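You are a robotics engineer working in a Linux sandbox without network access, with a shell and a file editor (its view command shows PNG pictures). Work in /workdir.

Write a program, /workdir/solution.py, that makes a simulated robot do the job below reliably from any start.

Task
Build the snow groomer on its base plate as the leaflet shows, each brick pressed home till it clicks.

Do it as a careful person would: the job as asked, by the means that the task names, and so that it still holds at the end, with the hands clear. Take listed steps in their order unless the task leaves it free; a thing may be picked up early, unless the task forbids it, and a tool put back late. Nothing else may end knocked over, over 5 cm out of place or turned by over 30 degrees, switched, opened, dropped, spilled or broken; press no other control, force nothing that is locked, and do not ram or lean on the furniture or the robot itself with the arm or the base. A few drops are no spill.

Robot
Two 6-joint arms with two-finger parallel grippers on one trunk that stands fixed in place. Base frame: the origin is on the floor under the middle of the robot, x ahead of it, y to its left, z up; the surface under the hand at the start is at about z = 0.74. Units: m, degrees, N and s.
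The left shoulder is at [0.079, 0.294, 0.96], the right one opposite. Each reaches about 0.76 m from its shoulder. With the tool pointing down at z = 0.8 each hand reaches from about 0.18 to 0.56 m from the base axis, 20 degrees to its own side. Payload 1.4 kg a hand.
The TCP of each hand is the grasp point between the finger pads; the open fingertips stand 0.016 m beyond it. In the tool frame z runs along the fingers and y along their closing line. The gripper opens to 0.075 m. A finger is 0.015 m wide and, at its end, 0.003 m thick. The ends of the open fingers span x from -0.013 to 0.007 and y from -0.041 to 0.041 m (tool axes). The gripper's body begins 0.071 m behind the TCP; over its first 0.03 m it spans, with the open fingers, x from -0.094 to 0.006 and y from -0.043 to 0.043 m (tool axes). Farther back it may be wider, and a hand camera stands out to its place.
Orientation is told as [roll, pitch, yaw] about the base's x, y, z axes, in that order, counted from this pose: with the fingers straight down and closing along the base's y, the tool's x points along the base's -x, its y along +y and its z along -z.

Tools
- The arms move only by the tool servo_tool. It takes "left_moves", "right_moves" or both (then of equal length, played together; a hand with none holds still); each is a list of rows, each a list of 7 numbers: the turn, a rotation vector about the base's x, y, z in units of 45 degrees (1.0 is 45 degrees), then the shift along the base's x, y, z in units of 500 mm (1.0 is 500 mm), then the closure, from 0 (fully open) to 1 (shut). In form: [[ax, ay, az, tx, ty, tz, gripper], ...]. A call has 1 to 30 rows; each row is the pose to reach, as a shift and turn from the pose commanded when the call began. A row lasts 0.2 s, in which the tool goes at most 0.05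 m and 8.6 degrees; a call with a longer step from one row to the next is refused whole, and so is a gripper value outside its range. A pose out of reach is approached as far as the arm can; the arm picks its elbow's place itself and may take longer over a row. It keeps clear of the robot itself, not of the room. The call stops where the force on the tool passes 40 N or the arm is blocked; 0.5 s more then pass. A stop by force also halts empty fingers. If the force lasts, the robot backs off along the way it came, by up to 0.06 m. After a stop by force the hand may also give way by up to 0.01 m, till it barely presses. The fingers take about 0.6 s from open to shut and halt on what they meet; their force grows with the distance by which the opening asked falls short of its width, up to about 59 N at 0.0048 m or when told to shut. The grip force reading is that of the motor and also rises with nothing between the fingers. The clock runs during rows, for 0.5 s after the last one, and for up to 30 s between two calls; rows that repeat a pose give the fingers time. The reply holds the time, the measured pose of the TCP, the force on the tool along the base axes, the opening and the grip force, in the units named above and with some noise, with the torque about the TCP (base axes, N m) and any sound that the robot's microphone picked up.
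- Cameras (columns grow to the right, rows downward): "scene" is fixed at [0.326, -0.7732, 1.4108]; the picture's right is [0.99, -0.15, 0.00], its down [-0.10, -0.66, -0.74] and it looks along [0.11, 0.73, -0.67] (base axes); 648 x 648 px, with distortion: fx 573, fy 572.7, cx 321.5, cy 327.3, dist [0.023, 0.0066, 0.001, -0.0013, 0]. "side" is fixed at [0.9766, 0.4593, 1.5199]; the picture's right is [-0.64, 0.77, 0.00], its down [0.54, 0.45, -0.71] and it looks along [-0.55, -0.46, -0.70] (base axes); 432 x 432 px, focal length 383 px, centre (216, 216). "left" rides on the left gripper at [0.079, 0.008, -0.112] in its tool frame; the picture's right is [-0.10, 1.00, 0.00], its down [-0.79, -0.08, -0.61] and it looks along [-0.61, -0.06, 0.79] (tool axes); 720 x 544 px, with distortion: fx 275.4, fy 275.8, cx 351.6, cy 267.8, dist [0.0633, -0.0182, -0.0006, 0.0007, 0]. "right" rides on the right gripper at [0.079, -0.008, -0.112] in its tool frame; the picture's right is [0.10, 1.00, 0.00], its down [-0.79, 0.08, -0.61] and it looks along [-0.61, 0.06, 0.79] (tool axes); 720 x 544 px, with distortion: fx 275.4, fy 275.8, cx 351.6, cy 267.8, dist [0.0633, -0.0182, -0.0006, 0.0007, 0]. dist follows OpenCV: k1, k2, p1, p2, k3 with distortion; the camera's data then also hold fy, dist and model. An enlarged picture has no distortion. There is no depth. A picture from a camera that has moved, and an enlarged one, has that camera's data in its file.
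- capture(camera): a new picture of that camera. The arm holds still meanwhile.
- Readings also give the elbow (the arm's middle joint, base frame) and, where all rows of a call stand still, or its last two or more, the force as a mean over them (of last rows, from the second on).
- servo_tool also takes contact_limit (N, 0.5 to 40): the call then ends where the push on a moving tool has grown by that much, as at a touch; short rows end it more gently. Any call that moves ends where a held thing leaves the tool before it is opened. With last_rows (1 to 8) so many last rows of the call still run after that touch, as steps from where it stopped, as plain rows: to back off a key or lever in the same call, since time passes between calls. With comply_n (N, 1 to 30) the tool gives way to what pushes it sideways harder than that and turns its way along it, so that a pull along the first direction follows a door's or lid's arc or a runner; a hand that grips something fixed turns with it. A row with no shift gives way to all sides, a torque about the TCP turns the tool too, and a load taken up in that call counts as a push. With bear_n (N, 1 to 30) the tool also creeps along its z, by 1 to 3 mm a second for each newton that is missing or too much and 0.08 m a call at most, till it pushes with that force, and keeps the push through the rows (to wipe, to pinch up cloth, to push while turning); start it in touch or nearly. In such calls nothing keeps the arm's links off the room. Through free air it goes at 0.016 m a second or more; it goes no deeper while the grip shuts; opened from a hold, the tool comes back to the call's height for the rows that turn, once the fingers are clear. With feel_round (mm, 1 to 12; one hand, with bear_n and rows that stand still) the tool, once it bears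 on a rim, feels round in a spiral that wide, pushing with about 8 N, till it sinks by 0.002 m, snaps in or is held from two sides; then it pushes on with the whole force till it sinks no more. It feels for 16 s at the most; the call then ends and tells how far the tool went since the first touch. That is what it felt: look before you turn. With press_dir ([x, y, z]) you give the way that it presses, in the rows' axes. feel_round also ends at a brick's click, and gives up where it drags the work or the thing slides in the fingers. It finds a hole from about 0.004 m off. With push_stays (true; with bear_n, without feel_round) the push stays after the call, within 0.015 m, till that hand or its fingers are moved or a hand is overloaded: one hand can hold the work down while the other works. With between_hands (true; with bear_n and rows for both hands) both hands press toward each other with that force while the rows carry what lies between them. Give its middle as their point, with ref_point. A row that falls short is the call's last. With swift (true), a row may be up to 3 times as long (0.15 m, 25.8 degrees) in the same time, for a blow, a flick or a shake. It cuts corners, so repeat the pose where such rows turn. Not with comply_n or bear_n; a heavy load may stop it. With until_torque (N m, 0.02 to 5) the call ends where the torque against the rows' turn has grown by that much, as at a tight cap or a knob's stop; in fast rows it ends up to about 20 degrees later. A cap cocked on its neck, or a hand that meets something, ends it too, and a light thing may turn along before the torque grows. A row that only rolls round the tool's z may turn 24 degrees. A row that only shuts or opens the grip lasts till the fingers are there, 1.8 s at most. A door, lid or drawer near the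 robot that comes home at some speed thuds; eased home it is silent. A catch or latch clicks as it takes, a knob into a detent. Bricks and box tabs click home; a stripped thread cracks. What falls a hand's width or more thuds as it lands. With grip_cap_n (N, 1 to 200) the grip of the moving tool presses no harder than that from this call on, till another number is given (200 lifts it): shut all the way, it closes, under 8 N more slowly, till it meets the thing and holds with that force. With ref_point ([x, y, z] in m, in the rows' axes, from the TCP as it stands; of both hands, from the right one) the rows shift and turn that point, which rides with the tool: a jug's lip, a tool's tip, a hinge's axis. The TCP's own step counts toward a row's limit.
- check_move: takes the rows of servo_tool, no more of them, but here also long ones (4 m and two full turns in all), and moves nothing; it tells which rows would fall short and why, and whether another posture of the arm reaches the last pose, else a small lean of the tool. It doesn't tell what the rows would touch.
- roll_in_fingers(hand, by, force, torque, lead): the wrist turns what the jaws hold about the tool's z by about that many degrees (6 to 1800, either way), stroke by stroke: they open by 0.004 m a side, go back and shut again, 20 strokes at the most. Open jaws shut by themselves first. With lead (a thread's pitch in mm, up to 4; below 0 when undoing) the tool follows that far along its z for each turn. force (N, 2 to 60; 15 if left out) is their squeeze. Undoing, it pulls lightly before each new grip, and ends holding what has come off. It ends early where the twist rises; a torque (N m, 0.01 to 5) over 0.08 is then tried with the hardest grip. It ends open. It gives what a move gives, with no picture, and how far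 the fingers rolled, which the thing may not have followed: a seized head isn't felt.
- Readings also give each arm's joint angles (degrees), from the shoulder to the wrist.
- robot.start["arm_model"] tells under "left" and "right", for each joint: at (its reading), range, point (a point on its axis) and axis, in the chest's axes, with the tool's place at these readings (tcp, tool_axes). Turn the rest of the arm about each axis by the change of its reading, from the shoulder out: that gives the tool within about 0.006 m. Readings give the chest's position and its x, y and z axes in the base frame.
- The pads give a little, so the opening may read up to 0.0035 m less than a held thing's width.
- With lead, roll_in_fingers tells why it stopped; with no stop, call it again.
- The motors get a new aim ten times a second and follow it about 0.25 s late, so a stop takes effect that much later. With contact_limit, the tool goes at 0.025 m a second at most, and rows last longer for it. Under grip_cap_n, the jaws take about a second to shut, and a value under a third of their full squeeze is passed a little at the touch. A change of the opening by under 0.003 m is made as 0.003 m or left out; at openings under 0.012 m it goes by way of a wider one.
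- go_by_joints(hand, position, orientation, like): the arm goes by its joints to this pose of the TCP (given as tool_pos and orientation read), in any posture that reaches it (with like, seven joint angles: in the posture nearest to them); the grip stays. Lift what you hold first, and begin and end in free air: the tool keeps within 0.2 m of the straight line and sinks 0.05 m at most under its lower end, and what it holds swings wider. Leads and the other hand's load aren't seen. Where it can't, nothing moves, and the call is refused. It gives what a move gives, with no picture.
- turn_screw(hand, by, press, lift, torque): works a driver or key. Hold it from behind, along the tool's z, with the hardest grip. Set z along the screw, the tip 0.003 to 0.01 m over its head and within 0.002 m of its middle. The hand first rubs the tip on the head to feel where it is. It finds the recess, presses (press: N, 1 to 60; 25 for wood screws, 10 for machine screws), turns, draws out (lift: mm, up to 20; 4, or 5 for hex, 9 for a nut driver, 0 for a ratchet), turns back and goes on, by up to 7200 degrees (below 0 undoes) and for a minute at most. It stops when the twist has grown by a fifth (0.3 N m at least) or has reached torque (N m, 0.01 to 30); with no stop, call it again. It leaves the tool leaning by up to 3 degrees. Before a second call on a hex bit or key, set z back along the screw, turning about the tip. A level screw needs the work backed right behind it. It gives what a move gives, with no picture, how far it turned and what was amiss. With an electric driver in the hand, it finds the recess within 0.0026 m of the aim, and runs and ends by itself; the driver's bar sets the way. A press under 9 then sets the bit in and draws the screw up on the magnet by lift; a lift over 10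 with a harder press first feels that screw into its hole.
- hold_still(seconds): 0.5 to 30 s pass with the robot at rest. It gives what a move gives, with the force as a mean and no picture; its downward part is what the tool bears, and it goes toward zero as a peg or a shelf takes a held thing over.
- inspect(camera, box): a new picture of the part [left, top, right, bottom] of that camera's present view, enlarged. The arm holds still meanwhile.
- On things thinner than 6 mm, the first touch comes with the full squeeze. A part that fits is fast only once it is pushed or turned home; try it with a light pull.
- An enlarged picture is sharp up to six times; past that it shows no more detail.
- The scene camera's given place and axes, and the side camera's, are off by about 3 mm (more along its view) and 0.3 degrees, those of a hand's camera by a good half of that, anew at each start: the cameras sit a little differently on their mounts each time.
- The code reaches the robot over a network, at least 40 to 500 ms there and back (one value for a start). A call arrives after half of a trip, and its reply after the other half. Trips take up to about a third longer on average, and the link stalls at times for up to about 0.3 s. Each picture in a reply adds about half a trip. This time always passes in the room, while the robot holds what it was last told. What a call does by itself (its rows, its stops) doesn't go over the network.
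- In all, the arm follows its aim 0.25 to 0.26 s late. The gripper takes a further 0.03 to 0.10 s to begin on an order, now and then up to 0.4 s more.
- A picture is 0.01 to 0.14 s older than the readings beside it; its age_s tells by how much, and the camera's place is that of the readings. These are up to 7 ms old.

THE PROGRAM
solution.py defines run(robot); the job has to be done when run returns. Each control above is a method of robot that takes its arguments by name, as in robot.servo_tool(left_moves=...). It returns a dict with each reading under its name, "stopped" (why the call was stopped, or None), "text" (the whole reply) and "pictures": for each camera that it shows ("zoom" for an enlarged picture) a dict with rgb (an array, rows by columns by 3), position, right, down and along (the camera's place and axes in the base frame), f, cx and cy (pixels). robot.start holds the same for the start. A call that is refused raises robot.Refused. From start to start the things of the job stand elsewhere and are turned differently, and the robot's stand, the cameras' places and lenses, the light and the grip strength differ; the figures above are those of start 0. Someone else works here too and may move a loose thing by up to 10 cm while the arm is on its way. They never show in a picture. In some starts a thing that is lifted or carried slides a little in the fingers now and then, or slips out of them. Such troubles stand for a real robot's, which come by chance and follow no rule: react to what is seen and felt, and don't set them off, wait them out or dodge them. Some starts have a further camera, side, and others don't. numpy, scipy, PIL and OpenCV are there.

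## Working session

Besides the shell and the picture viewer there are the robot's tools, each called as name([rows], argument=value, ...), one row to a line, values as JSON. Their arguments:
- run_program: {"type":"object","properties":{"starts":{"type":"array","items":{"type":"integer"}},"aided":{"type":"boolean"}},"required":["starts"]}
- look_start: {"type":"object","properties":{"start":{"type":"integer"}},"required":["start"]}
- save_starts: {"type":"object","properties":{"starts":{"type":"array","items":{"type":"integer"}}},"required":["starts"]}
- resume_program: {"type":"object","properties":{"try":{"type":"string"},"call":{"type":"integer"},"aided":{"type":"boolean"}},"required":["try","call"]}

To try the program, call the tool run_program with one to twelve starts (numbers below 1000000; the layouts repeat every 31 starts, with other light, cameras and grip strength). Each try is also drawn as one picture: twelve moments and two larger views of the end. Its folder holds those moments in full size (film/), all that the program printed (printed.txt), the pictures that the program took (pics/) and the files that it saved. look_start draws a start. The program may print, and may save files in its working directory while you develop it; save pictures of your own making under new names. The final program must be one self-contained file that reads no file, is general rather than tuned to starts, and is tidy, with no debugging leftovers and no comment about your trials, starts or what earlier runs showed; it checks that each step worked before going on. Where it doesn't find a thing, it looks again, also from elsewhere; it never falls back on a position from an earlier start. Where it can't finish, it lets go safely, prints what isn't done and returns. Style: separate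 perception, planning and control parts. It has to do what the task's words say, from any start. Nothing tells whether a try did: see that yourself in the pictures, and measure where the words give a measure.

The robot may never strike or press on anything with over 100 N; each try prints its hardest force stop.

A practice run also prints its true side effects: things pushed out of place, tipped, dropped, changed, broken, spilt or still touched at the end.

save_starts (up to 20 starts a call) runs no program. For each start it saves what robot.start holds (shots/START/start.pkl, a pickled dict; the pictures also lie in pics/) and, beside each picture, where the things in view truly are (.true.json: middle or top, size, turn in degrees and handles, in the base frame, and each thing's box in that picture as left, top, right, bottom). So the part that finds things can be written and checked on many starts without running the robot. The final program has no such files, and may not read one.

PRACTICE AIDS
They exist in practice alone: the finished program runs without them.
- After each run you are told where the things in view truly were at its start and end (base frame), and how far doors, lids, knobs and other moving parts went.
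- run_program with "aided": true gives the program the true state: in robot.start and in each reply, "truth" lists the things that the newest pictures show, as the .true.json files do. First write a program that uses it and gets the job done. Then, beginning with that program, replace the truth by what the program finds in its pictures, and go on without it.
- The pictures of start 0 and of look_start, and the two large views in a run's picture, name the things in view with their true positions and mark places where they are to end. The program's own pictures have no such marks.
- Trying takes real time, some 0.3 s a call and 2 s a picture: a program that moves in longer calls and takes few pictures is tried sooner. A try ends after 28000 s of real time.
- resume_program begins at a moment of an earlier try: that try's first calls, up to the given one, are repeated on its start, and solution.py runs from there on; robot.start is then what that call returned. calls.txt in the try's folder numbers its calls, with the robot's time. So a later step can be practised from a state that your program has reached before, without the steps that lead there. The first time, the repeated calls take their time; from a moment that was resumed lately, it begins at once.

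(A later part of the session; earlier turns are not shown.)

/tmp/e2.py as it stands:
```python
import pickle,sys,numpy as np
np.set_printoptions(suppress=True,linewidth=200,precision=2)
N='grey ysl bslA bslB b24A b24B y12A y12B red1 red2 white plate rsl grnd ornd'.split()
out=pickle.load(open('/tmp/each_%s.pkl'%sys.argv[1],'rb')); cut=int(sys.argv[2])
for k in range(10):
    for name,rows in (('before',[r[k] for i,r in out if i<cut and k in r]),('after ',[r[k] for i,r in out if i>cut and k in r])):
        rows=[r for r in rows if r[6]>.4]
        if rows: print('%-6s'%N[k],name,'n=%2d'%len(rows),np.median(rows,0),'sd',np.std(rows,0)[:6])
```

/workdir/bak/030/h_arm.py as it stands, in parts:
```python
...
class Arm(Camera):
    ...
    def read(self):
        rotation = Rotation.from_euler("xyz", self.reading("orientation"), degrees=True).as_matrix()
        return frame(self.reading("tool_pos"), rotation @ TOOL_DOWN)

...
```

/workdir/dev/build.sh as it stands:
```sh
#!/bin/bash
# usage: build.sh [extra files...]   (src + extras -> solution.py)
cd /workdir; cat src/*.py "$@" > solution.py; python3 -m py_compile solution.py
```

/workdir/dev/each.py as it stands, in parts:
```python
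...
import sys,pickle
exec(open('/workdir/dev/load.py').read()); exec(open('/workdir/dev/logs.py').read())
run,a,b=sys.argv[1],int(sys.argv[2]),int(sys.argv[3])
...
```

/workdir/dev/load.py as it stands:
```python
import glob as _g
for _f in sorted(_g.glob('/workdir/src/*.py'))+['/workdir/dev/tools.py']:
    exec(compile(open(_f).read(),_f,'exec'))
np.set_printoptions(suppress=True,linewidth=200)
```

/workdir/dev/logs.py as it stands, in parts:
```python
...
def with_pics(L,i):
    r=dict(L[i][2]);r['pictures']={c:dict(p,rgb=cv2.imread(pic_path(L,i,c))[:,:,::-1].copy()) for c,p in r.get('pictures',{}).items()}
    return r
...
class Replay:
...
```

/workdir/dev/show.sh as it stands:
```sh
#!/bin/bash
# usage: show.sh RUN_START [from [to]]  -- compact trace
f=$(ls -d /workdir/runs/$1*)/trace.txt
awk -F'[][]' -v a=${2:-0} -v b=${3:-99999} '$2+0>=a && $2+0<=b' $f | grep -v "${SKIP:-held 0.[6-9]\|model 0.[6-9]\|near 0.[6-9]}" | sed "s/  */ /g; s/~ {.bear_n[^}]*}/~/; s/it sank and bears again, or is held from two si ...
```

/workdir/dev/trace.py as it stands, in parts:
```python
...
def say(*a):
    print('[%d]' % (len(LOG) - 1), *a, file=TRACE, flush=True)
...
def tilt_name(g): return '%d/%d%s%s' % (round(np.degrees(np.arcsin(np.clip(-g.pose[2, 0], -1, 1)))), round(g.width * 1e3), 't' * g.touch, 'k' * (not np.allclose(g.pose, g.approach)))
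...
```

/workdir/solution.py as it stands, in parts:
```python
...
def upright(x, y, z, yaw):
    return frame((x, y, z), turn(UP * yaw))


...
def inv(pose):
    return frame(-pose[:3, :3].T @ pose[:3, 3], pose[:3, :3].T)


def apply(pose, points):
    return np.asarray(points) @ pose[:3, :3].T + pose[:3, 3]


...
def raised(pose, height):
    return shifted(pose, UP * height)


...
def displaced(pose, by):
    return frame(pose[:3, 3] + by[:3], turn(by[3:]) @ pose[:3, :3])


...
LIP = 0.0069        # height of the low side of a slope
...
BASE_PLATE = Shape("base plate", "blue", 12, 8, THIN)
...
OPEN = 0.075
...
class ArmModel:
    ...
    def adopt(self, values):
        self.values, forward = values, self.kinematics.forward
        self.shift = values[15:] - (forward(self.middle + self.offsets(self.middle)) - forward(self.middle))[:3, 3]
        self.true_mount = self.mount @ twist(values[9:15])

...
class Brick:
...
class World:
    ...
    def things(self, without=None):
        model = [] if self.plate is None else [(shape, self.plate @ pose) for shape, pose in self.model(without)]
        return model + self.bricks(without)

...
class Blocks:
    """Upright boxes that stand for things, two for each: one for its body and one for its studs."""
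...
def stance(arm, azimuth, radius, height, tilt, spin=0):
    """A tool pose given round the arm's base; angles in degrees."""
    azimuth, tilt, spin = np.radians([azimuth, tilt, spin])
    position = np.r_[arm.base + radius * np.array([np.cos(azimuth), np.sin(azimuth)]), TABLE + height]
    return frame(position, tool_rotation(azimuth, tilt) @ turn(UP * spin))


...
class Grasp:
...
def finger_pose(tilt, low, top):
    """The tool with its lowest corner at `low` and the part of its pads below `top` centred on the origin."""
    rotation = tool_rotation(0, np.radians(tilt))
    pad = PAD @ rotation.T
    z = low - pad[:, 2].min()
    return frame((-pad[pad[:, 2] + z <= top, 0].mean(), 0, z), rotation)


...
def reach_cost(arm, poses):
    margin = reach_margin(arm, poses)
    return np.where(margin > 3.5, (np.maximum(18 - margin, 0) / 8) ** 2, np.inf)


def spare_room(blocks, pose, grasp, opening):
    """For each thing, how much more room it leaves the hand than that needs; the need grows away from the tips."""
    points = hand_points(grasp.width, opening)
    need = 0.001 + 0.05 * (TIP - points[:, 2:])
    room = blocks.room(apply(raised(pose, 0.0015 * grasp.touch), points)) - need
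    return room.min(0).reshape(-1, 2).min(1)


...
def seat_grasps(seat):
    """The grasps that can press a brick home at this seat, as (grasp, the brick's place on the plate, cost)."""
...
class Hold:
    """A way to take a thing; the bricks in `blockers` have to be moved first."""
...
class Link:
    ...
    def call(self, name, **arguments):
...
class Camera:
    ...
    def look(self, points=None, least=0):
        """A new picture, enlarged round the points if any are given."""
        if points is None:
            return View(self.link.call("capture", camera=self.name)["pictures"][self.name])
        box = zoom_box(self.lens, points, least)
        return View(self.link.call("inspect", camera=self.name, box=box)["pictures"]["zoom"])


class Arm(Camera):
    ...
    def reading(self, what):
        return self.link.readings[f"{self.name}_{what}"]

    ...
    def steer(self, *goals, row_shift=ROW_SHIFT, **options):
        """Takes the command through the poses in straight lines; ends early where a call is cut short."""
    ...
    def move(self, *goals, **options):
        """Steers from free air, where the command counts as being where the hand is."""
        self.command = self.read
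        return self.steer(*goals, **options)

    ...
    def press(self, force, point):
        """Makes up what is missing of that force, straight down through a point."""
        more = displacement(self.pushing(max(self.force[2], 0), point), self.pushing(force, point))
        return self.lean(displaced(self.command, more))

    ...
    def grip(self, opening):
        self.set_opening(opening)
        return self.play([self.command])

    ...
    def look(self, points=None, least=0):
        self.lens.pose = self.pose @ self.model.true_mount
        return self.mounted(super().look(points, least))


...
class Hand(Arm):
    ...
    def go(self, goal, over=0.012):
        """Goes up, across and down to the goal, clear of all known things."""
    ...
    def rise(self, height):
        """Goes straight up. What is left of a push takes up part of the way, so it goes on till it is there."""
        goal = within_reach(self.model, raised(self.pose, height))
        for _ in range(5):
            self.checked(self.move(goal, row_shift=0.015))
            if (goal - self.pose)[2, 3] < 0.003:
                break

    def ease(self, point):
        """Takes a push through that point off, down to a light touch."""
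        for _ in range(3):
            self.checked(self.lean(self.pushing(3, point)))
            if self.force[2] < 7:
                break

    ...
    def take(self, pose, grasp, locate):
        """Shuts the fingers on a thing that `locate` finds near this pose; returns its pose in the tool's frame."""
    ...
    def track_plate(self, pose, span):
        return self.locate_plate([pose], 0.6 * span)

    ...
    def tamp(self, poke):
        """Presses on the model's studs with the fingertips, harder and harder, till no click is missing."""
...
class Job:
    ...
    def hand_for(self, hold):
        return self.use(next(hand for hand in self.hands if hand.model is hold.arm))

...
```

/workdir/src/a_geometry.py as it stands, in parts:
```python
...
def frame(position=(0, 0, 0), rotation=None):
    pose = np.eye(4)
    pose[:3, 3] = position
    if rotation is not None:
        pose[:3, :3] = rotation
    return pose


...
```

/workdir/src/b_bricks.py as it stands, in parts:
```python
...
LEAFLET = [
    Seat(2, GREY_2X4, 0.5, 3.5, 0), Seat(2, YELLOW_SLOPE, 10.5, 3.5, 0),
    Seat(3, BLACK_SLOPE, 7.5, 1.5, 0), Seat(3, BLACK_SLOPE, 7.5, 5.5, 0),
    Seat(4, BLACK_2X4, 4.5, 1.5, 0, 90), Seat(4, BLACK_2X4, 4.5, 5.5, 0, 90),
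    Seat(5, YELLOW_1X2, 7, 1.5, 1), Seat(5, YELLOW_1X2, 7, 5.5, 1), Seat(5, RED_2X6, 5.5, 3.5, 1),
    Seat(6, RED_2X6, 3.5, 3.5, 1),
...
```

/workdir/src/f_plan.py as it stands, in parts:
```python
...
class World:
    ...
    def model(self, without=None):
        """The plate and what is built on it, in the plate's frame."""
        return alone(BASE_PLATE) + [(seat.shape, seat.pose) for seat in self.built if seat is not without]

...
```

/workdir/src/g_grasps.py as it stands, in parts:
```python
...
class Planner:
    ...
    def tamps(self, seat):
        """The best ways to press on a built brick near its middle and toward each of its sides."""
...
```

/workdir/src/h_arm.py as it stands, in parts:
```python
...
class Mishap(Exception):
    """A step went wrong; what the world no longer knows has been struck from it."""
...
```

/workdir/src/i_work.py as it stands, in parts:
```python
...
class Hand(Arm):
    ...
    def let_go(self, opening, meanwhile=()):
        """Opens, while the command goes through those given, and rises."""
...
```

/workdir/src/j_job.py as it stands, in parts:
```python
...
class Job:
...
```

```bash
cd /workdir && cat > dev/state.py <<'EOF'
# usage: state.py RUN CALL -- replays a run up to a call and pickles what the job knows then
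import sys,pickle,io,contextlib
exec(open('/workdir/dev/load.py').read()); exec(open('/workdir/dev/logs.py').read())
run,b=sys.argv[1],int(sys.argv[2])
R=Replay(run,b); J=Job(R)
with contextlib.redirect_stdout(io.StringIO()):
    try: J.run()
    except Replay.End: pass
w=J.world
S=dict(run=run,call=b,start=R.start,hands={h.name:(h.model.values,h.model.tips,h.model.leeway,h.skew,h.views,h.parked,h.closure,h.read,h.command) for h in J.hands},
       plate=w.plate,table=w.table,seen=w.mat.seen,inset=w.mat.inset,built=[LEAFLET.index(s) for s in w.built],
       loose=[(x.shape.name,x.pose) for x in w.loose],site=J.planner.site,readings={k:v for k,v in J.active.link.readings.items() if k!='pictures'},
       clicks=J.active.link.clicks,pops=J.active.link.pops)
pickle.dump(S,open('/workdir/data/state_%s_%d.pkl'%(run,b),'wb')); print('saved',S['built'],S['clicks'],S['pops'])
EOF
cat /tmp/each196.txt | tail -2; ls /tmp/each_*; timeout 500 python3 dev/state.py 045_start196 461; python3 /tmp/e2.py 045_start196 455; sed -n 30,66p src/b_bricks.py
```

```text
   [686]  heard: click
58
/tmp/each_044_start194.pkl
/tmp/each_045_start196.pkl
saved [0, 1, 2, 3, 4, 5, 6, 7, 8] 9 1
grey   before n=14 [-0.05  0.03 -0.07  0.02  0.07 -0.    0.7 ] sd [0.04 0.02 0.04 0.02 0.04 0.01]
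grey   after  n=36 [-0.04  0.01 -0.07 -0.    0.07  0.    0.7 ] sd [0.05 0.06 0.09 0.13 0.11 0.06]
ysl    before n=18 [ 0.09  0.04 -0.07 -0.1  -0.11 -0.01  0.75] sd [0.05 0.09 0.19 0.06 0.19 0.05]
ysl    after  n=33 [ 0.    0.01  0.01 -0.04 -0.03 -0.04  0.79] sd [0.14 0.07 0.21 0.11 0.35 0.05]
bslA   before n= 1 [ 0.03  0.14 -0.36  0.2   0.21 -0.2   0.43] sd [0. 0. 0. 0. 0. 0.]
bslA   after  n=15 [ 0.09  0.08  0.23  0.27 -1.04 -0.14  0.42] sd [0.04 0.11 0.22 0.23 0.62 0.25]
bslB   before n= 2 [-0.01  0.03  0.05  0.44 -0.01 -0.03  0.42] sd [0.01 0.01 0.04 0.01 0.23 0.01]
bslB   after  n= 9 [ 0.03 -0.06  0.08 -0.47 -1.01  0.03  0.41] sd [0.06 0.08 0.17 0.37 0.21 0.17]
b24A   before n=12 [ 0.02  0.05  0.01  0.2  -0.2  -0.13  0.46] sd [0.03 0.04 0.2  0.12 0.16 0.03]
b24A   after  n=26 [ 0.01  0.02 -0.01  0.11 -0.04 -0.05  0.68] sd [0.07 0.14 0.17 0.35 0.24 0.19]
b24B   before n= 6 [ 0.05  0.1  -0.12  0.27 -0.26 -0.13  0.68] sd [0.1  0.06 0.17 0.09 0.16 0.05]
b24B   after  n=21 [ 0.06  0.07 -0.13  0.03 -0.18 -0.09  0.67] sd [0.09 0.2  0.23 0.34 0.27 0.29]
y12A   before n=14 [-0.03 -0.03  0.24  0.21  0.35 -0.55  0.65] sd [0.08 0.04 0.12 0.1  0.22 0.1 ]
y12A   after  n=36 [-0.02 -0.01  0.05 -0.01  0.14 -0.49  0.79] sd [0.08 0.07 0.09 0.22 0.24 0.11]
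y12B   before n= 1 [-0.07 -0.09  0.18 -0.09  0.03 -0.12  0.75] sd [0. 0. 0. 0. 0. 0.]
y12B   after  n=31 [ 0.01  0.02 -0.04 -0.08  0.19  0.06  0.79] sd [0.12 0.08 0.06 0.19 0.31 0.08]
red1   after  n=37 [-0.03 -0.    0.01  0.06  0.26 -0.01  0.77] sd [0.08 0.08 0.09 0.17 0.2  0.07]
red2   after  n= 1 [-0.15  0.05 -0.08  0.07  0.46 -0.02  0.78] sd [0. 0. 0. 0. 0. 0.]
class Shape:
    """A kind of brick. Its origin is the middle of its underside; a slope falls toward +x."""

    def __init__(self, name, colour, nx, ny, height=BRICK, form="box"):
        self.name, self.colour, self.height, self.form = name, colour, height, form
        self.half = np.array([nx, ny]) * PITCH / 2 - PLAY
        self.radius = self.half[0] if form == "round" else np.linalg.norm(self.half)
        self.period = 2 * np.pi if form == "slope" else np.pi / 2 if nx == ny else np.pi
        if form == "round" and nx == 1:
            self.period = np.pi / 6
        self.turns = np.array([upright(0, 0, 0, a) for a in np.arange(0, 2 * np.pi - 0.01, self.period)])
        self.studs = np.array([[(i - (nx - 1) / 2) * PITCH, (j - (ny - 1) / 2) * PITCH, height]
                               for i in range(1 if form == "slope" else nx) for j in range(ny)])
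        hx, hy = self.half
        if form == "round":
            self.corners = ring_samples([[0, 0, PLAY], [0, 0, height]], hx, 24)[0]
            body = [ring_samples([[0, 0, z]], hx, 16 * nx + 12) for z in (PLAY, height)]
        else:
            section = [(-hx, PLAY), (hx, PLAY), (hx, height), (-hx, height)]
            if form == "slope":
                section[2:3] = [(hx, LIP), (0, height)]
            ends = np.array([[[x, y, z] for x, z in section] for y in (-hy, hy)])
            self.corners = ends.reshape(-1, 3)
            edges = list(zip(*ends)) + [(end[i - 1], end[i]) for end in ends for i in range(len(end))]
            body = [line_samples(a, b, 0.002) for a, b in edges]
        self.planes = hull_planes(self.corners)
        tops = self.studs + UP * STUD_HEIGHT
        rings = [ring_samples(tops, STUD_RADIUS, 12), ring_samples(tops, STUD_BORE, 12),
                 ring_samples(self.studs, STUD_RADIUS, 12)]
        self.points = np.vstack([p for p, _ in body + rings])
        self.tangents = np.vstack([t for _, t in body + rings])
        self.on_body = np.arange(len(self.points)) < sum(len(p) for p, _ in body)
        self.outline = np.vstack([self.corners, ring_samples(tops, STUD_RADIUS, 8)[0]])
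        sides = [(side, 90) for side in np.arange(0, self.period - 0.01, np.pi / (6 if form == "round" else 2))]
        self.falls = [self.settled(turn([0, np.radians(tilt), 0]) @ turn(-UP * side))      # the ways it lies if toppled
                      for side, tilt in sides + [(0, 139 if form == "slope" else 180)]]
```

```bash
cd /workdir && cat > exp/live.py <<'EOF'


# ---- dev only: go on from a saved state of an earlier run
def live(robot, run, resumed, call):
    L = pickle.load(open('/workdir/runs/%s/log.pkl' % run, 'rb'))
    S = pickle.load(open('/workdir/data/state_%s_%d.pkl' % (run, call), 'rb'))
    for i in range(resumed + 1, call + 1):
        r = getattr(robot, L[i][0])(**L[i][1])
        if r.get('heard'): print('replayed', i, r['heard'])
    class Proxy:
        start, Refused = S['start'], robot.Refused
        def __getattr__(self, name): return getattr(robot, name)
    J = Job(Proxy()); w = J.world; link = J.active.link
    link.readings.update(S['readings']); link.clicks, link.pops = S['clicks'], S['pops']
    for h in J.hands:
        values, h.model.tips, h.model.leeway, h.skew, h.views, h.parked, h.closure, h.read, h.command = S['hands'][h.name]
        h.model.adopt(values)
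    shapes = {s.shape.name: s.shape for s in LEAFLET}
    w.plate, w.table, w.mat.seen, w.mat.inset, w.disturbed = S['plate'], S['table'], S['seen'], S['inset'], True
    w.built[:] = [LEAFLET[k] for k in S['built']]
    w.loose[:] = [Brick(shapes[n], p) for n, p in S['loose']]
    J.planner.site = S['site']
    return J
EOF
cat > exp/loose.py <<'EOF'


def face_pokes(J, seat):
    w = J.world; blocks = Blocks(w.things(seat)); out = []
    for heading in np.radians([90, -90, 0, 180]):
        for tilt in (-10, 0, 10):
            x = 0.011
            top = np.interp(x - 0.0025, [0, seat.shape.half[0]], [seat.shape.height, LIP])
            pose = seat.pose @ upright(x, 0, 0, heading) @ finger_pose(tilt, top, top + 0.002)
            g = Grasp(pose, pose, 0.0, 0.0, (tilt / 20) ** 2, 0, True)
            if spare_room(blocks, w.plate @ pose, g, 0).min() > 0:
                out += [Hold(g.cost + reach_cost(a, w.plate @ pose), a, g) for a in J.planner.arms]
    return sorted((h for h in out if np.isfinite(h.cost)), key=lambda h: h.cost)

def pry(J, seat):
    w, hand = J.world, J.hands[1]; link = hand.link
    options = [(c + g.cost + reach_cost(hand.model, w.plate @ p @ g.pose), g, p) for g, p, c in seat_grasps(seat) if not g.touch]
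    _, grasp, place = min(options, key=lambda o: o[0])
    say('PRY', seat.shape, tilt_name(grasp))
    held = hand.take(w.plate @ place, grasp, lambda pose, span: hand.track_plate(w.plate, span) @ place)
    pops = link.pops
    hand.move(raised(hand.pose, 0.006), row_shift=0.002)
    view = hand.look(apply(w.plate, BASE_PLATE.corners * 1.2), 300)
    tr = {t['name']: t for t in link.readings.get('truth', {}).get('things', [])} if isinstance(link.readings.get('truth'), dict) else {t['name']: t for t in link.readings.get('truth', [])}
    p = tr.get('light blue base plate', {})
    print('lift', seat.shape, 'pops', link.pops - pops, 'plate', p.get('centre'), p.get('tilt'))
    if link.pops == pops:
        hand.move(raised(hand.pose, -0.006), row_shift=0.002)
        point = (hand.pose @ held)[:3, 3]
        hand.press(14, point)
        axis = (w.plate @ place)[:3, 1 if seat.shape.half[1] >= seat.shape.half[0] else 0]
        start = hand.aimed @ held
        for angle in (2, 4, 6, 8, 10, 12, 14, 0):
            if link.pops > pops and angle: continue
            hand.steer(displaced(start, np.r_[0, 0, 0, axis * np.radians(angle)]) @ inv(held), row_shift=0.003)
            say('   turned', angle, *hand.force, 'T', *hand.reading('wrist_torque'))
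        hand.ease(point)
    hand.rise(0.05)
    link.call('capture', camera='scene')
    tr = link.readings.get('truth'); tr = tr['things'] if isinstance(tr, dict) else tr
    print('pried', seat.shape, 'pops', link.pops - pops, 'clicks', link.clicks, 'up:', [(t['name'], t['centre'][2]) for t in tr if t['centre'][2] > 0.79])
    w.built.remove(seat)
    hand.go(stance(hand.model, 30, 0.3, 0.1, 0))
    hand.grip(OPEN)

def _run(robot):
    J = live(robot, '045_start196', 456, 461)
    hand = J.hands[1]
    for k in (2, 3):
        holds = face_pokes(J, LEAFLET[k])
        print('face pokes', len(holds))
        if holds and hand.unclicked > 0:
            J.hand_for(holds[0]).tamp(holds[0].grasp)
            print('after slope', k, 'unclicked', hand.unclicked)
    if hand.unclicked > 0:
        for k in (8, 7, 6, 5, 4, 3, 2):
            try:
                pry(J, LEAFLET[k])
            except Mishap as m:
                print(m); break
EOF
dev/build.sh dev/trace.py exp/live.py exp/loose.py; cp solution.py /tmp/exp_sol.py
```

```text
(no output)
```

resume_program(try="045_start196", call=456, aided=true)

```text
start 196: the program ran to its end; ended at 911 s after 49 calls; force stops 0; side effects: groomer on the floor; groomer on the floor; groomer on the floor; groomer on the floor; groomer on the floor; groomer on the floor; picture: runs/047_start196/film.png
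truly, at the start (base frame, m): light blue base plate middle [0.505, 0.102, 0.745], turned 5.0 degrees; yellow two-by-four sloped brick middle [0.491, -0.354, 0.752], turned 55.0 degrees; grey two-by-four brick middle [0.532, 0.252, 0.752], turned 173.0 degrees; black two-by-two sloped brick middle [0.605, -0.366, 0.752], turned -71.0 degrees; black two-by-two sloped brick middle [0.602, -0.197, 0.752], turned -94.0 degrees; black two-by-four brick middle [0.424, -0.127, 0.752], turned -93.0 degrees; black two-by-four brick middle [0.496, -0.023, 0.752], turned -102.0 degrees; red two-by-six brick middle [0.687, 0.283, 0.752], turned 52.0 degrees; yellow one-by-two brick middle [0.367, -0.065, 0.752], turned -113.0 degrees; yellow one-by-two brick middle [0.495, 0.324, 0.752], turned -6.0 degrees; red two-by-six brick middle [0.491, -0.126, 0.752], turned -70.0 degrees; white two-by-four brick middle [0.374, -0.204, 0.752], turned -17.0 degrees; red two-by-four sloped brick middle [0.58, -0.271, 0.752], turned -84.0 degrees; red two-by-four building plate middle [0.411, -0.434, 0.745], turned -76.0 degrees; orange round brick middle [0.515, 0.391, 0.752], turned -63.0 degrees; grey round brick middle [0.481, 0.471, 0.752], turned 37.0 degrees
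truly, at the end (base frame, m): light blue base plate middle [0.201, 0.226, 0.063], turned -6.0 degrees; yellow two-by-four sloped brick middle [0.134, 0.238, 0.019], turned 174.0 degrees; grey two-by-four brick middle [0.279, 0.223, 0.085], turned -86.0 degrees; black two-by-two sloped brick middle [0.18, 0.204, 0.028], turned 174.0 degrees; black two-by-two sloped brick middle [0.175, 0.264, 0.05], turned 174.0 degrees; black two-by-four brick middle [0.219, 0.259, 0.07], turned 174.0 degrees; black two-by-four brick middle [0.223, 0.2, 0.047], turned 174.0 degrees; red two-by-six brick middle [0.687, 0.283, 0.752], turned 52.0 degrees; yellow one-by-two brick middle [0.191, 0.27, 0.038], turned 94.0 degrees; yellow one-by-two brick middle [0.195, 0.21, 0.015], turned 94.0 degrees; red two-by-six brick middle [0.215, 0.238, 0.036], turned 94.0 degrees; white two-by-four brick middle [0.374, -0.204, 0.752], turned -17.0 degrees; red two-by-four sloped brick middle [0.58, -0.271, 0.752], turned -84.0 degrees; red two-by-four building plate middle [0.411, -0.434, 0.745], turned -76.0 degrees; orange round brick middle [0.515, 0.391, 0.752], turned -63.0 degrees; grey round brick middle [0.481, 0.471, 0.752], turned 37.0 degrees
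face pokes 6
after slope 2 unclicked 1
face pokes 4
after slope 3 unclicked 1
lift red 2x6 brick pops 0 plate [0.452, 0.147, 0.748] 0
pried red 2x6 brick pops 1 clicks 10 up: [('light blue base plate', 0.794), ('yellow two-by-four sloped brick', 0.808), ('grey two-by-four brick', 0.807), ('black two-by-two sloped brick', 0.807), ('black two-by-two sloped brick', 0.808), ('black two-by-four brick', 0.807), ('black two-by-four brick', 0.807), ('yellow one-by-two brick', 0.827), ('yellow one-by-two brick', 0.826), ('red two-by-six brick', 0.826)]
the base plate isn't where it was
```

```bash
cd /workdir && dev/build.sh; W=170 dev/show.sh 047_start196 | head -150
```

```text
[0] TAMP left [ 43. -32. 35.] 0/0t
[6] press 18 F -0.4 -0.4 7.9 T 0.05 0.1 -0.03
[9] ease F 1.5 -2.9 10.8 T 0.07 0.08 0.03
[11] short 1
[11] TAMP left [43. 32. 35.] 0/0t
[17] press 18 F -1.8 -1.1 9.3 T 0.09 0.0 -0.03
[20] ease F 2.2 -1.9 8.5 T 0.05 0.07 -0.02
[22] short 1
[22] PRY red 2x6 brick 0/32
[28] shut 30.7 -0.7 0.0 0.3 0.1 -0.2 0.1
[32] press 14 F 1.4 -1.6 15.4 T 0.16 0.19 0.1
[33] turned 2 -2.6 1.0 13.6 T -0.22 -0.49 0.02
[34] ~ {} heard: pop
[34] turned 4 -3.2 0.0 15.3 T -0.11 -0.49 -0.1
[35] ~ {} heard: click
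[35] turned 0 3.8 -4.1 15.2 T 0.31 0.34 0.11
[36] ease F -0.3 -1.4 3.2 T 0.01 -0.04 0.07
[42] ~ {} heard: pop, thud, thud
[42] PRY yellow 1x2 brick 0/32
[43] ~ {} heard: pop
[44] model -0.00 -47.6 -15.7 0.6 0.2 -0.0 0.1
[44] MISHAP the base plate isn't where it was
[44] END cpu 15 MB 238
```

```bash
cd /workdir && cat > exp/loose.py <<'EOF'


def truth_now(link):
    link.call('capture', camera='scene')
    tr = link.readings.get('truth')
    return tr['things'] if isinstance(tr, dict) else tr

def pry(J, seat, n):
    w, hand = J.world, J.hands[1]; link = hand.link
    options = [(c + g.cost + reach_cost(hand.model, w.plate @ p @ g.pose), g, p) for g, p, c in seat_grasps(seat) if not g.touch]
    _, grasp, place = min(options, key=lambda o: o[0])
    say('PRY', seat.shape, tilt_name(grasp))
    pops, clicks = link.pops, link.clicks
    held = hand.take(w.plate @ place, grasp, lambda pose, span: hand.track_plate(w.plate, span) @ place)
    for attempt, sign in enumerate((0, 1, -1, 1)):
        if sign:
            point = (hand.pose @ held)[:3, 3]
            hand.press(10, point)
            axis = sign * (w.plate @ place)[:3, 1 if seat.shape.half[1] >= seat.shape.half[0] else 0]
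            start, before = hand.aimed @ held, link.pops
            for angle in (1.5, 3, 4.5, 6, 8, 10):
                hand.steer(displaced(start, np.r_[0, 0, 0, axis * np.radians(angle)]) @ inv(held), row_shift=0.003)
                say('   turned', angle, *hand.force, 'T', *hand.reading('wrist_torque'))
                if link.pops > before: break
        low = hand.pose
        hand.rise(0.012)
        tr = truth_now(link)
        plate = next(t for t in tr if 'base plate' in t['name'])
        print(seat.shape, 'attempt', attempt, 'pops', link.pops - pops, 'clicks', link.clicks - clicks, 'plate', plate['centre'][2], plate['tilt'],
              [(t['name'][:22], t['centre'][2]) for t in tr if t['centre'][2] > 0.7605 and t is not plate] if plate['centre'][2] < 0.747 else '')
        if plate['centre'][2] < 0.747:
            break
        hand.move(w.plate @ place @ inv(held), row_shift=0.003)
    else:
        raise Mishap('it does not come off')
    hand.rise(0.05)
    w.built.remove(seat)
    spot = frame((0.27, 0.30 + 0.0 * n, w.table + 0.06), hand.pose[:3, :3])
    hand.go(spot)
    hand.grip(OPEN)

def _run(robot):
    J = live(robot, '045_start196', 456, 461)
    for n, k in enumerate((7, 6, 8, 3, 2, 5, 4, 1, 0)):
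        try:
            pry(J, LEAFLET[k], n)
        except Mishap as m:
            print(m); break
EOF
dev/build.sh dev/trace.py exp/live.py exp/loose.py
```

```text
(no output)
```

resume_program(try="045_start196", call=456, aided=true)

```text
start 196: the program ran to its end; ended at 850 s after 13 calls; force stops 0; side effects: none; picture: runs/048_start196/film.png
truly, at the start (base frame, m): light blue base plate middle [0.505, 0.102, 0.745], turned 5.0 degrees; yellow two-by-four sloped brick middle [0.491, -0.354, 0.752], turned 55.0 degrees; grey two-by-four brick middle [0.532, 0.252, 0.752], turned 173.0 degrees; black two-by-two sloped brick middle [0.605, -0.366, 0.752], turned -71.0 degrees; black two-by-two sloped brick middle [0.602, -0.197, 0.752], turned -94.0 degrees; black two-by-four brick middle [0.424, -0.127, 0.752], turned -93.0 degrees; black two-by-four brick middle [0.496, -0.023, 0.752], turned -102.0 degrees; red two-by-six brick middle [0.687, 0.283, 0.752], turned 52.0 degrees; yellow one-by-two brick middle [0.367, -0.065, 0.752], turned -113.0 degrees; yellow one-by-two brick middle [0.495, 0.324, 0.752], turned -6.0 degrees; red two-by-six brick middle [0.491, -0.126, 0.752], turned -70.0 degrees; white two-by-four brick middle [0.374, -0.204, 0.752], turned -17.0 degrees; red two-by-four sloped brick middle [0.58, -0.271, 0.752], turned -84.0 degrees; red two-by-four building plate middle [0.411, -0.434, 0.745], turned -76.0 degrees; orange round brick middle [0.515, 0.391, 0.752], turned -63.0 degrees; grey round brick middle [0.481, 0.471, 0.752], turned 37.0 degrees
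truly, at the end (base frame, m): light blue base plate middle [0.452, 0.147, 0.745], turned 2.0 degrees; yellow two-by-four sloped brick middle [0.372, 0.145, 0.758], turned -178.0 degrees; grey two-by-four brick middle [0.532, 0.149, 0.758], turned 92.0 degrees; black two-by-two sloped brick middle [0.419, 0.178, 0.758], turned -179.0 degrees; black two-by-two sloped brick middle [0.421, 0.115, 0.758], turned -178.0 degrees; black two-by-four brick middle [0.469, 0.116, 0.758], turned -179.0 degrees; black two-by-four brick middle [0.467, 0.18, 0.758], turned -179.0 degrees; red two-by-six brick middle [0.687, 0.283, 0.752], turned 52.0 degrees; yellow one-by-two brick middle [0.429, 0.115, 0.777], turned -89.0 degrees; yellow one-by-two brick middle [0.427, 0.179, 0.777], turned -89.0 degrees; red two-by-six brick middle [0.452, 0.147, 0.777], turned -89.0 degrees; white two-by-four brick middle [0.374, -0.204, 0.752], turned -17.0 degrees; red two-by-four sloped brick middle [0.58, -0.271, 0.752], turned -84.0 degrees; red two-by-four building plate middle [0.411, -0.434, 0.745], turned -76.0 degrees; orange round brick middle [0.515, 0.391, 0.752], turned -63.0 degrees; grey round brick middle [0.481, 0.471, 0.752], turned 37.0 degrees
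replayed 458 pop
the left hand touched something on its way down
```

```bash
cd /workdir && dev/build.sh; W=150 dev/show.sh 048_start196 | head -120
```

```text
[0] PRY yellow 1x2 brick 0/32
[5] ~ {'contact_limit': 10} contact
[8] MISHAP the left hand touched something on its way down
[8] END cpu 4 MB 232
```

```bash
cd /workdir && sed -i 's/(7, 6, 8, 3, 2, 5, 4, 1, 0)/(8, 7, 6, 5, 4, 3, 2, 1, 0)/' exp/loose.py && python3 - <<'EOF'
s=open('/workdir/exp/live.py').read()
s=s.replace("        if r.get('heard'): print('replayed', i, r['heard'])\n","        if r.get('heard'): print('replayed', i, r['heard'])\n        if L[i][0] == 'inspect': time.sleep(2.0)\n")
open('/workdir/exp/live.py','w').write(s)
EOF
dev/build.sh dev/trace.py exp/live.py exp/loose.py
```

```text
(no output)
```

resume_program(try="045_start196", call=456, aided=true)

```text
start 196: the program ran to its end; ended at 882 s after 41 calls; force stops 0; side effects: groomer is still touched; picture: runs/049_start196/film.png
truly, at the start (base frame, m): light blue base plate middle [0.505, 0.102, 0.745], turned 5.0 degrees; yellow two-by-four sloped brick middle [0.491, -0.354, 0.752], turned 55.0 degrees; grey two-by-four brick middle [0.532, 0.252, 0.752], turned 173.0 degrees; black two-by-two sloped brick middle [0.605, -0.366, 0.752], turned -71.0 degrees; black two-by-two sloped brick middle [0.602, -0.197, 0.752], turned -94.0 degrees; black two-by-four brick middle [0.424, -0.127, 0.752], turned -93.0 degrees; black two-by-four brick middle [0.496, -0.023, 0.752], turned -102.0 degrees; red two-by-six brick middle [0.687, 0.283, 0.752], turned 52.0 degrees; yellow one-by-two brick middle [0.367, -0.065, 0.752], turned -113.0 degrees; yellow one-by-two brick middle [0.495, 0.324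, 0.752], turned -6.0 degrees; red two-by-six brick middle [0.491, -0.126, 0.752], turned -70.0 degrees; white two-by-four brick middle [0.374, -0.204, 0.752], turned -17.0 degrees; red two-by-four sloped brick middle [0.58, -0.271, 0.752], turned -84.0 degrees; red two-by-four building plate middle [0.411, -0.434, 0.745], turned -76.0 degrees; orange round brick middle [0.515, 0.391, 0.752], turned -63.0 degrees; grey round brick middle [0.481, 0.471, 0.752], turned 37.0 degrees
truly, at the end (base frame, m): light blue base plate middle [0.448, 0.149, 0.745], turned 2.0 degrees; yellow two-by-four sloped brick middle [0.368, 0.146, 0.758], turned -178.0 degrees; grey two-by-four brick middle [0.528, 0.151, 0.758], turned 92.0 degrees; black two-by-two sloped brick middle [0.415, 0.18, 0.758], turned -178.0 degrees; black two-by-two sloped brick middle [0.417, 0.116, 0.758], turned -178.0 degrees; black two-by-four brick middle [0.465, 0.117, 0.758], turned -178.0 degrees; black two-by-four brick middle [0.463, 0.181, 0.758], turned -178.0 degrees; red two-by-six brick middle [0.687, 0.283, 0.752], turned 52.0 degrees; yellow one-by-two brick middle [0.425, 0.116, 0.778], turned -88.0 degrees; yellow one-by-two brick middle [0.423, 0.18, 0.778], turned -88.0 degrees; red two-by-six brick middle [0.448, 0.149, 0.78], turned -88.0 degrees; white two-by-four brick middle [0.374, -0.204, 0.752], turned -17.0 degrees; red two-by-four sloped brick middle [0.58, -0.271, 0.752], turned -84.0 degrees; red two-by-four building plate middle [0.411, -0.434, 0.745], turned -76.0 degrees; orange round brick middle [0.515, 0.391, 0.752], turned -63.0 degrees; grey round brick middle [0.481, 0.471, 0.752], turned 37.0 degrees
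red 2x6 brick attempt 0 pops 0 clicks 0 plate 0.757 0 
red 2x6 brick attempt 1 pops 1 clicks 0 plate 0.756 1 
red 2x6 brick attempt 2 pops 3 clicks 0 plate 0.755 1 
red 2x6 brick attempt 3 pops 3 clicks 0 plate 0.756 1 
it does not come off
```

```bash
cd /workdir && dev/build.sh; W=150 dev/show.sh 049_start196 | head -150
```

```text
[0] PRY red 2x6 brick 0/32
[6] shut 30.7 -0.3 -0.1 -0.4 -0.3 0.1 -0.1
[11] press 10 F -2.1 1.8 5.3 T -0.13 -0.12 -0.12
[12] turned 1.5 -3.9 1.9 5.4 T -0.24 -0.33 -0.04
[13] ~ {} heard: pop
[13] turned 3 -3.9 1.7 4.1 T -0.09 -0.35 -0.02
[18] press 10 F 3.6 -2.8 8.9 T -0.05 0.12 0.02
[19] turned 1.5 3.8 -1.0 7.4 T 0.06 0.29 0.11
[20] turned 3 4.6 -1.2 9.7 T -0.13 0.56 0.11
[21] ~ {} heard: pop
[21] turned 4.5 4.0 -1.4 11.3 T -0.17 0.62 0.13
[22] ~ {} heard: pop
[26] press 10 F 3.2 -2.3 6.5 T 0.05 0.03 0.03
[27] turned 1.5 -2.1 0.4 5.3 T -0.03 -0.17 -0.07
[28] turned 3 -2.7 1.2 4.2 T -0.01 -0.17 -0.05
[29] turned 4.5 -3.5 0.4 3.7 T 0.14 -0.38 -0.03
[30] turned 6 -3.7 2.7 5.5 T -0.22 -0.37 -0.01
[31] turned 8 -3.6 0.4 6.3 T -0.11 -0.4 -0.03
[32] turned 10 -2.0 1.5 6.7 T -0.15 -0.19 -0.01
[36] MISHAP it does not come off
[36] END cpu 4 MB 237
```

```bash
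cd /workdir && W=120 dev/show.sh 045_start196 | grep -B4 -A1 "heard: click" | grep "press\|heard" | head -48 | awk '{printf "%s | ", $0; if (/heard/) {getline; print $0}}' | sed 's/ T [^|]*//g'; cat > exp/loose2.py <<'EOF'


def loosen(J, seat, sign):
    w, hand = J.world, J.hands[1]; link = hand.link
    options = [(c + g.cost + reach_cost(hand.model, w.plate @ p @ g.pose), g, p) for g, p, c in seat_grasps(seat) if not g.touch]
    _, grasp, place = min(options, key=lambda o: o[0])
    say('LOOSEN', seat.shape, tilt_name(grasp))
    held = hand.take(w.plate @ place, grasp, lambda pose, span: hand.track_plate(w.plate, span) @ place)
    point = (hand.pose @ held)[:3, 3]
    hand.press(8, point)
    axis = sign * w.plate[:3, 1]
    start, before = hand.aimed @ held, link.pops
    for angle in (1.5, 3, 4.5, 6):
        hand.steer(displaced(start, np.r_[0, 0, 0, axis * np.radians(angle)]) @ inv(held), row_shift=0.003)
        say('   turned', angle, *hand.force, 'T', *hand.reading('wrist_torque'))
        if link.pops > before: break
    hand.let_go(grasp.release)

def round_of(J, order, name):
    link = J.active.link
    for k in order:
        for hold in J.planner.tamps(LEAFLET[k])[:1]:
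            if J.active.unclicked > 0:
                J.hand_for(hold).tamp(hold.grasp)
                print(name, LEAFLET[k].shape, k, 'clicks', link.clicks, 'pops', link.pops, 'unclicked', J.active.unclicked)

def _run(robot):
    global HARDEST
    J = live(robot, '045_start196', 456, 461)
    HARDEST = (58,)
    round_of(J, (4, 5, 6, 7), 'firmer')
    HARDEST = (46,)
    if J.active.unclicked > 0:
        loosen(J, LEAFLET[8], -1)
        print('loosened; unclicked', J.active.unclicked)
        round_of(J, (4, 5, 8, 6, 7), 'after')
EOF
dev/build.sh dev/trace.py exp/live.py exp/loose2.py
```

```text
[112] press 18 F 2.7 -1.5 17.1| [113] ~ {} heard: click | [113] press 30 F -1.2 0.7 26.5
[170] press 18 F 1.2 -3.2 18.3| [171] ~ {} heard: click | [171] press 30 F 2.5 -1.5 22.4
[224] ~ {} heard: click | [224] press 18 F -0.7 -0.2 13.8
[268] press 18 F 2.7 -0.2 14.0| [269] press 30 F 2.5 -2.1 26.3| [270] ~ {} heard: click | [270] press 36 F 1.0 -1.4 31.2
[304] press 18 F -2.8 -0.2 14.2| [305] ~ {} heard: click | [305] press 30 F 1.8 -0.4 28.5
[351] press 18 F -1.2 1.0 18.2| [352] ~ {} heard: click | [352] press 30 F -1.5 0.7 26.4
[371] ~ {} heard: click | [371] press 18 F 4.2 -0.9 17.0
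[394] ~ {} heard: click | [394] press 18 F 1.8 -2.0 16.4
[453] press 18 F -1.3 -0.1 15.8| [454] press 30 F 0.5 -0.5 24.5| [455] ~ {} heard: pop | [455] press 36 F 4.5 -2.8 32.1
[456] ~ {} heard: click | [456] press 18 F 0.9 -0.8 21.9
[685] press 18 F 1.8 -1.2 16.1| [686] ~ {} heard: click | [686] press 30 F 2.9 -2.1 24.8
[739] press 18 F 1.1 -1.6 15.6| [740] ~ {} heard: click | [740] press 30 F 3.2 -2.2 28.9
[791] press 18 F 2.1 -0.1 16.0| [792] press 30 F -0.2 -0.7 26.5| [793] ~ {} heard: click | [793] press 36 F 1.3 -0.7 28.9
[850] press 18 F 4.1 -1.5 21.0| [851] press 30 F 3.3 0.0 27.4| [852] ~ {} heard: click | [852] press 36 F 1.4 -1.3 30.3
[919] ~ {} heard: click | [919] press 18 F 2.9 -0.3 18.0
[955] ~ {} heard: click | [955] press 18 F -1.2 0.5 13.2
```

resume_program(try="045_start196", call=456)

```text
start 196: the program ran to its end; ended at 1049 s after 123 calls; force stops 9, the hardest at 46 N; side effects: none; picture: runs/050_start196/film.png
truly, at the start (base frame, m): light blue base plate middle [0.505, 0.102, 0.745], turned 5.0 degrees; yellow two-by-four sloped brick middle [0.491, -0.354, 0.752], turned 55.0 degrees; grey two-by-four brick middle [0.532, 0.252, 0.752], turned 173.0 degrees; black two-by-two sloped brick middle [0.605, -0.366, 0.752], turned -71.0 degrees; black two-by-two sloped brick middle [0.602, -0.197, 0.752], turned -94.0 degrees; black two-by-four brick middle [0.424, -0.127, 0.752], turned -93.0 degrees; black two-by-four brick middle [0.496, -0.023, 0.752], turned -102.0 degrees; red two-by-six brick middle [0.687, 0.283, 0.752], turned 52.0 degrees; yellow one-by-two brick middle [0.367, -0.065, 0.752], turned -113.0 degrees; yellow one-by-two brick middle [0.495, 0.324, 0.752], turned -6.0 degrees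; red two-by-six brick middle [0.491, -0.126, 0.752], turned -70.0 degrees; white two-by-four brick middle [0.374, -0.204, 0.752], turned -17.0 degrees; red two-by-four sloped brick middle [0.58, -0.271, 0.752], turned -84.0 degrees; red two-by-four building plate middle [0.411, -0.434, 0.745], turned -76.0 degrees; orange round brick middle [0.515, 0.391, 0.752], turned -63.0 degrees; grey round brick middle [0.481, 0.471, 0.752], turned 37.0 degrees
truly, at the end (base frame, m): light blue base plate middle [0.449, 0.149, 0.745], turned 1.0 degrees; yellow two-by-four sloped brick middle [0.369, 0.148, 0.758], turned -179.0 degrees; grey two-by-four brick middle [0.529, 0.151, 0.758], turned 91.0 degrees; black two-by-two sloped brick middle [0.416, 0.181, 0.758], turned -179.0 degrees; black two-by-two sloped brick middle [0.418, 0.117, 0.758], turned -179.0 degrees; black two-by-four brick middle [0.466, 0.118, 0.758], turned -179.0 degrees; black two-by-four brick middle [0.464, 0.182, 0.758], turned -179.0 degrees; red two-by-six brick middle [0.687, 0.283, 0.752], turned 52.0 degrees; yellow one-by-two brick middle [0.426, 0.117, 0.777], turned -89.0 degrees; yellow one-by-two brick middle [0.424, 0.181, 0.777], turned -89.0 degrees; red two-by-six brick middle [0.449, 0.149, 0.777], turned -89.0 degrees; white two-by-four brick middle [0.374, -0.204, 0.752], turned -17.0 degrees; red two-by-four sloped brick middle [0.58, -0.271, 0.752], turned -84.0 degrees; red two-by-four building plate middle [0.411, -0.434, 0.745], turned -76.0 degrees; orange round brick middle [0.515, 0.391, 0.752], turned -63.0 degrees; grey round brick middle [0.481, 0.471, 0.752], turned 37.0 degrees
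firmer black 2x4 brick 4 clicks 9 pops 1 unclicked 1
firmer black 2x4 brick 5 clicks 9 pops 1 unclicked 1
firmer yellow 1x2 brick 6 clicks 9 pops 1 unclicked 1
firmer yellow 1x2 brick 7 clicks 9 pops 1 unclicked 1
loosened; unclicked 4
after black 2x4 brick 4 clicks 10 pops 5 unclicked 4
after black 2x4 brick 5 clicks 10 pops 5 unclicked 4
after red 2x6 brick 8 clicks 11 pops 5 unclicked 3
after yellow 1x2 brick 6 clicks 11 pops 5 unclicked 3
after yellow 1x2 brick 7 clicks 11 pops 5 unclicked 3
```

```bash
cd /workdir && dev/build.sh; W=150 dev/show.sh 050_start196 | head -150
```

```text
[0] TAMP left [-24. -32. 47.] 10/14t
[6] press 18 F 0.7 0.4 19.4 T 0.05 0.13 -0.02
[7] press 30 F -0.7 -0.7 27.8 T 0.01 0.1 0.02
[8] press 36 F -0.5 -1.5 28.6 T -0.03 0.07 0.05
[9] ~ {} the force on the tool passed its limit at 44 N (the readings are from after the stop)
[9] press 58 F -1.1 1.2 15.5 T 0.06 0.1 0.02
[10] ease F 1.4 -0.6 6.3 T 0.05 0.1 -0.01
[12] short 1
[12] TAMP left [-24. 32. 47.] 10/14t
[18] press 18 F 1.0 -0.1 20.2 T 0.08 0.16 -0.03
[19] press 30 F 1.5 0.2 28.3 T 0.05 0.17 -0.01
[20] press 36 F 0.8 0.7 28.5 T -0.06 0.09 0.01
[21] ~ {} the force on the tool passed its limit at 46 N (the readings are from after the stop)
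[21] press 58 F -2.8 1.2 15.5 T 0.08 0.08 -0.02
[22] ease F 2.3 -0.7 4.8 T 0.11 0.05 0.03
[24] short 1
[24] TAMP left [ 24. -32. 65.] 0/14t
[30] press 18 F -0.1 -0.1 18.1 T 0.21 0.07 0.01
[31] press 30 F 2.7 -1.4 29.1 T 0.31 0.18 -0.02
[32] press 36 F 1.2 -0.9 30.6 T 0.28 0.1 0.0
[33] ~ {} the force on the tool passed its limit at 45 N (the readings are from after the stop)
[33] press 58 F 0.1 -0.1 15.5 T 0.15 0.03 -0.04
[34] ease F -1.3 -0.3 2.8 T 0.02 -0.06 -0.01
[35] short 1
[35] TAMP left [24. 32. 65.] 0/14t
[41] press 18 F -1.0 0.1 17.0 T 0.2 0.03 -0.01
[42] press 30 F 1.4 -1.7 30.1 T 0.34 0.13 -0.07
[43] press 36 F 0.5 -0.4 32.3 T 0.05 0.07 0.02
[44] ~ {} the force on the tool passed its limit at 43 N (the readings are from after the stop)
[44] press 58 F -0.2 0.5 15.3 T 0.17 0.03 -0.04
[45] ease F -2.3 -0.1 1.6 T -0.02 -0.02 -0.03
[47] short 1
[47] LOOSEN red 2x6 brick 0/32
[53] ~ {} heard: pop
[53] shut 30.7 -1.0 -0.0 0.5 -0.1 0.2 0.4
[54] ~ {} heard: pop
[54] press 8 F 1.5 -0.4 10.2 T -0.08 0.03 0.12
[55] ~ {} heard: click
[55] turned 1.5 -3.3 0.8 6.6 T -0.07 -0.11 0.06
[56] ~ {} heard: pop, pop
[56] turned 3 -4.1 0.2 8.9 T -0.21 -0.39 0.04
[59] TAMP left [-24. -32. 47.] 10/14t
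[65] press 18 F 1.5 0.2 19.0 T 0.0 0.16 -0.01
[66] press 30 F 2.3 -1.2 28.5 T 0.0 0.16 0.0
[67] press 36 F 2.0 -0.9 32.8 T -0.1 0.16 0.02
[68] ~ {} the force on the tool passed its limit at 42 N (the readings are from after the stop)
[68] press 46 F -1.6 1.1 17.6 T 0.03 0.07 -0.03
[69] ease F -2.1 0.6 0.6 T 0.02 0.0 -0.01
[71] short 4
[71] TAMP left [-24. 32. 47.] 10/14t
[77] press 18 F -1.1 0.4 16.2 T -0.05 0.1 0.02
[78] press 30 F 2.0 -1.2 28.8 T 0.04 0.09 0.01
[79] press 36 F 0.4 1.1 30.5 T -0.1 0.07 -0.03
[80] ~ {} the force on the tool passed its limit at 44 N (the readings are from after the stop)
[80] press 46 F -2.2 1.6 16.1 T 0.07 0.08 -0.01
[81] ease F -2.6 1.0 4.0 T 0.05 -0.01 0.04
[83] short 4
[83] TAMP left [-0. 7. 66.] -10/14t
[89] ~ {} heard: click
[89] press 18 F 0.2 -2.2 18.6 T -0.08 0.06 0.01
[90] press 30 F 2.3 -2.0 29.0 T -0.01 0.1 0.05
[91] press 36 F -0.1 -0.8 31.7 T 0.0 0.02 -0.05
[92] ~ {} the force on the tool passed its limit at 44 N (the readings are from after the stop)
[92] press 46 F -1.7 0.3 13.0 T -0.01 0.04 0.06
[93] ease F 1.5 -3.3 4.5 T 0.0 0.05 -0.02
[95] short 3
[95] TAMP left [ 24. -32. 65.] 0/14t
[101] press 18 F 1.5 -1.7 17.2 T 0.29 0.08 0.0
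[102] press 30 F 2.3 -1.9 30.3 T 0.32 0.12 -0.02
[103] press 36 F 2.5 -1.7 30.6 T 0.33 0.14 -0.03
[104] ~ {} the force on the tool passed its limit at 43 N (the readings are from after the stop)
[104] press 46 F -0.5 0.8 15.7 T 0.21 0.02 -0.03
[105] ease F 4.4 -1.0 3.8 T 0.07 0.02 -0.02
[106] short 3
[106] TAMP left [24. 32. 65.] 0/14t
[112] press 18 F -1.4 0.8 16.0 T 0.22 0.06 -0.07
[113] press 30 F -0.5 -0.2 28.3 T -0.02 0.12 -0.04
[114] press 36 F 0.1 -0.7 31.9 T 0.04 0.03 -0.05
[115] ~ {} the force on the tool passed its limit at 43 N (the readings are from after the stop)
[115] press 46 F -0.3 1.3 15.3 T 0.18 0.03 -0.06
[116] ease F -2.5 1.7 -0.6 T -0.01 -0.04 0.01
[118] short 3
[118] END cpu 32 MB 237
```

```bash
cd /workdir; timeout 500 python3 dev/state.py 045_start196 374; python3 - <<'EOF'
s=open('/workdir/exp/loose2.py').read()
s=s[:s.index('def _run')]+'''def _run(robot):
    J = live(robot, '045_start196', 374, 374)
    link = J.active.link
    def heights():
        link.call('capture', camera='scene')
        tr = link.readings.get('truth'); tr = tr['things'] if isinstance(tr, dict) else tr
        print([(t['name'][:18], t['centre'][2], t['tilt']) for t in tr if t['centre'][2] > 0.754])
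    for sign in (1, -1):
        loosen(J, LEAFLET[2], sign)
        print('loosened; unclicked', J.active.unclicked); heights()
        round_of(J, (6, 6), 'after'); heights()
        if J.active.unclicked > 0: break
'''
s=s.replace("(1.5, 3, 4.5, 6)","(1.5, 3, 4.5, 6, 8)")
open('/workdir/exp/loose3.py','w').write(s)
EOF
dev/build.sh dev/trace.py exp/live.py exp/loose3.py
```

```text
saved [0, 1, 2, 3, 4, 5, 6] 7 0
```

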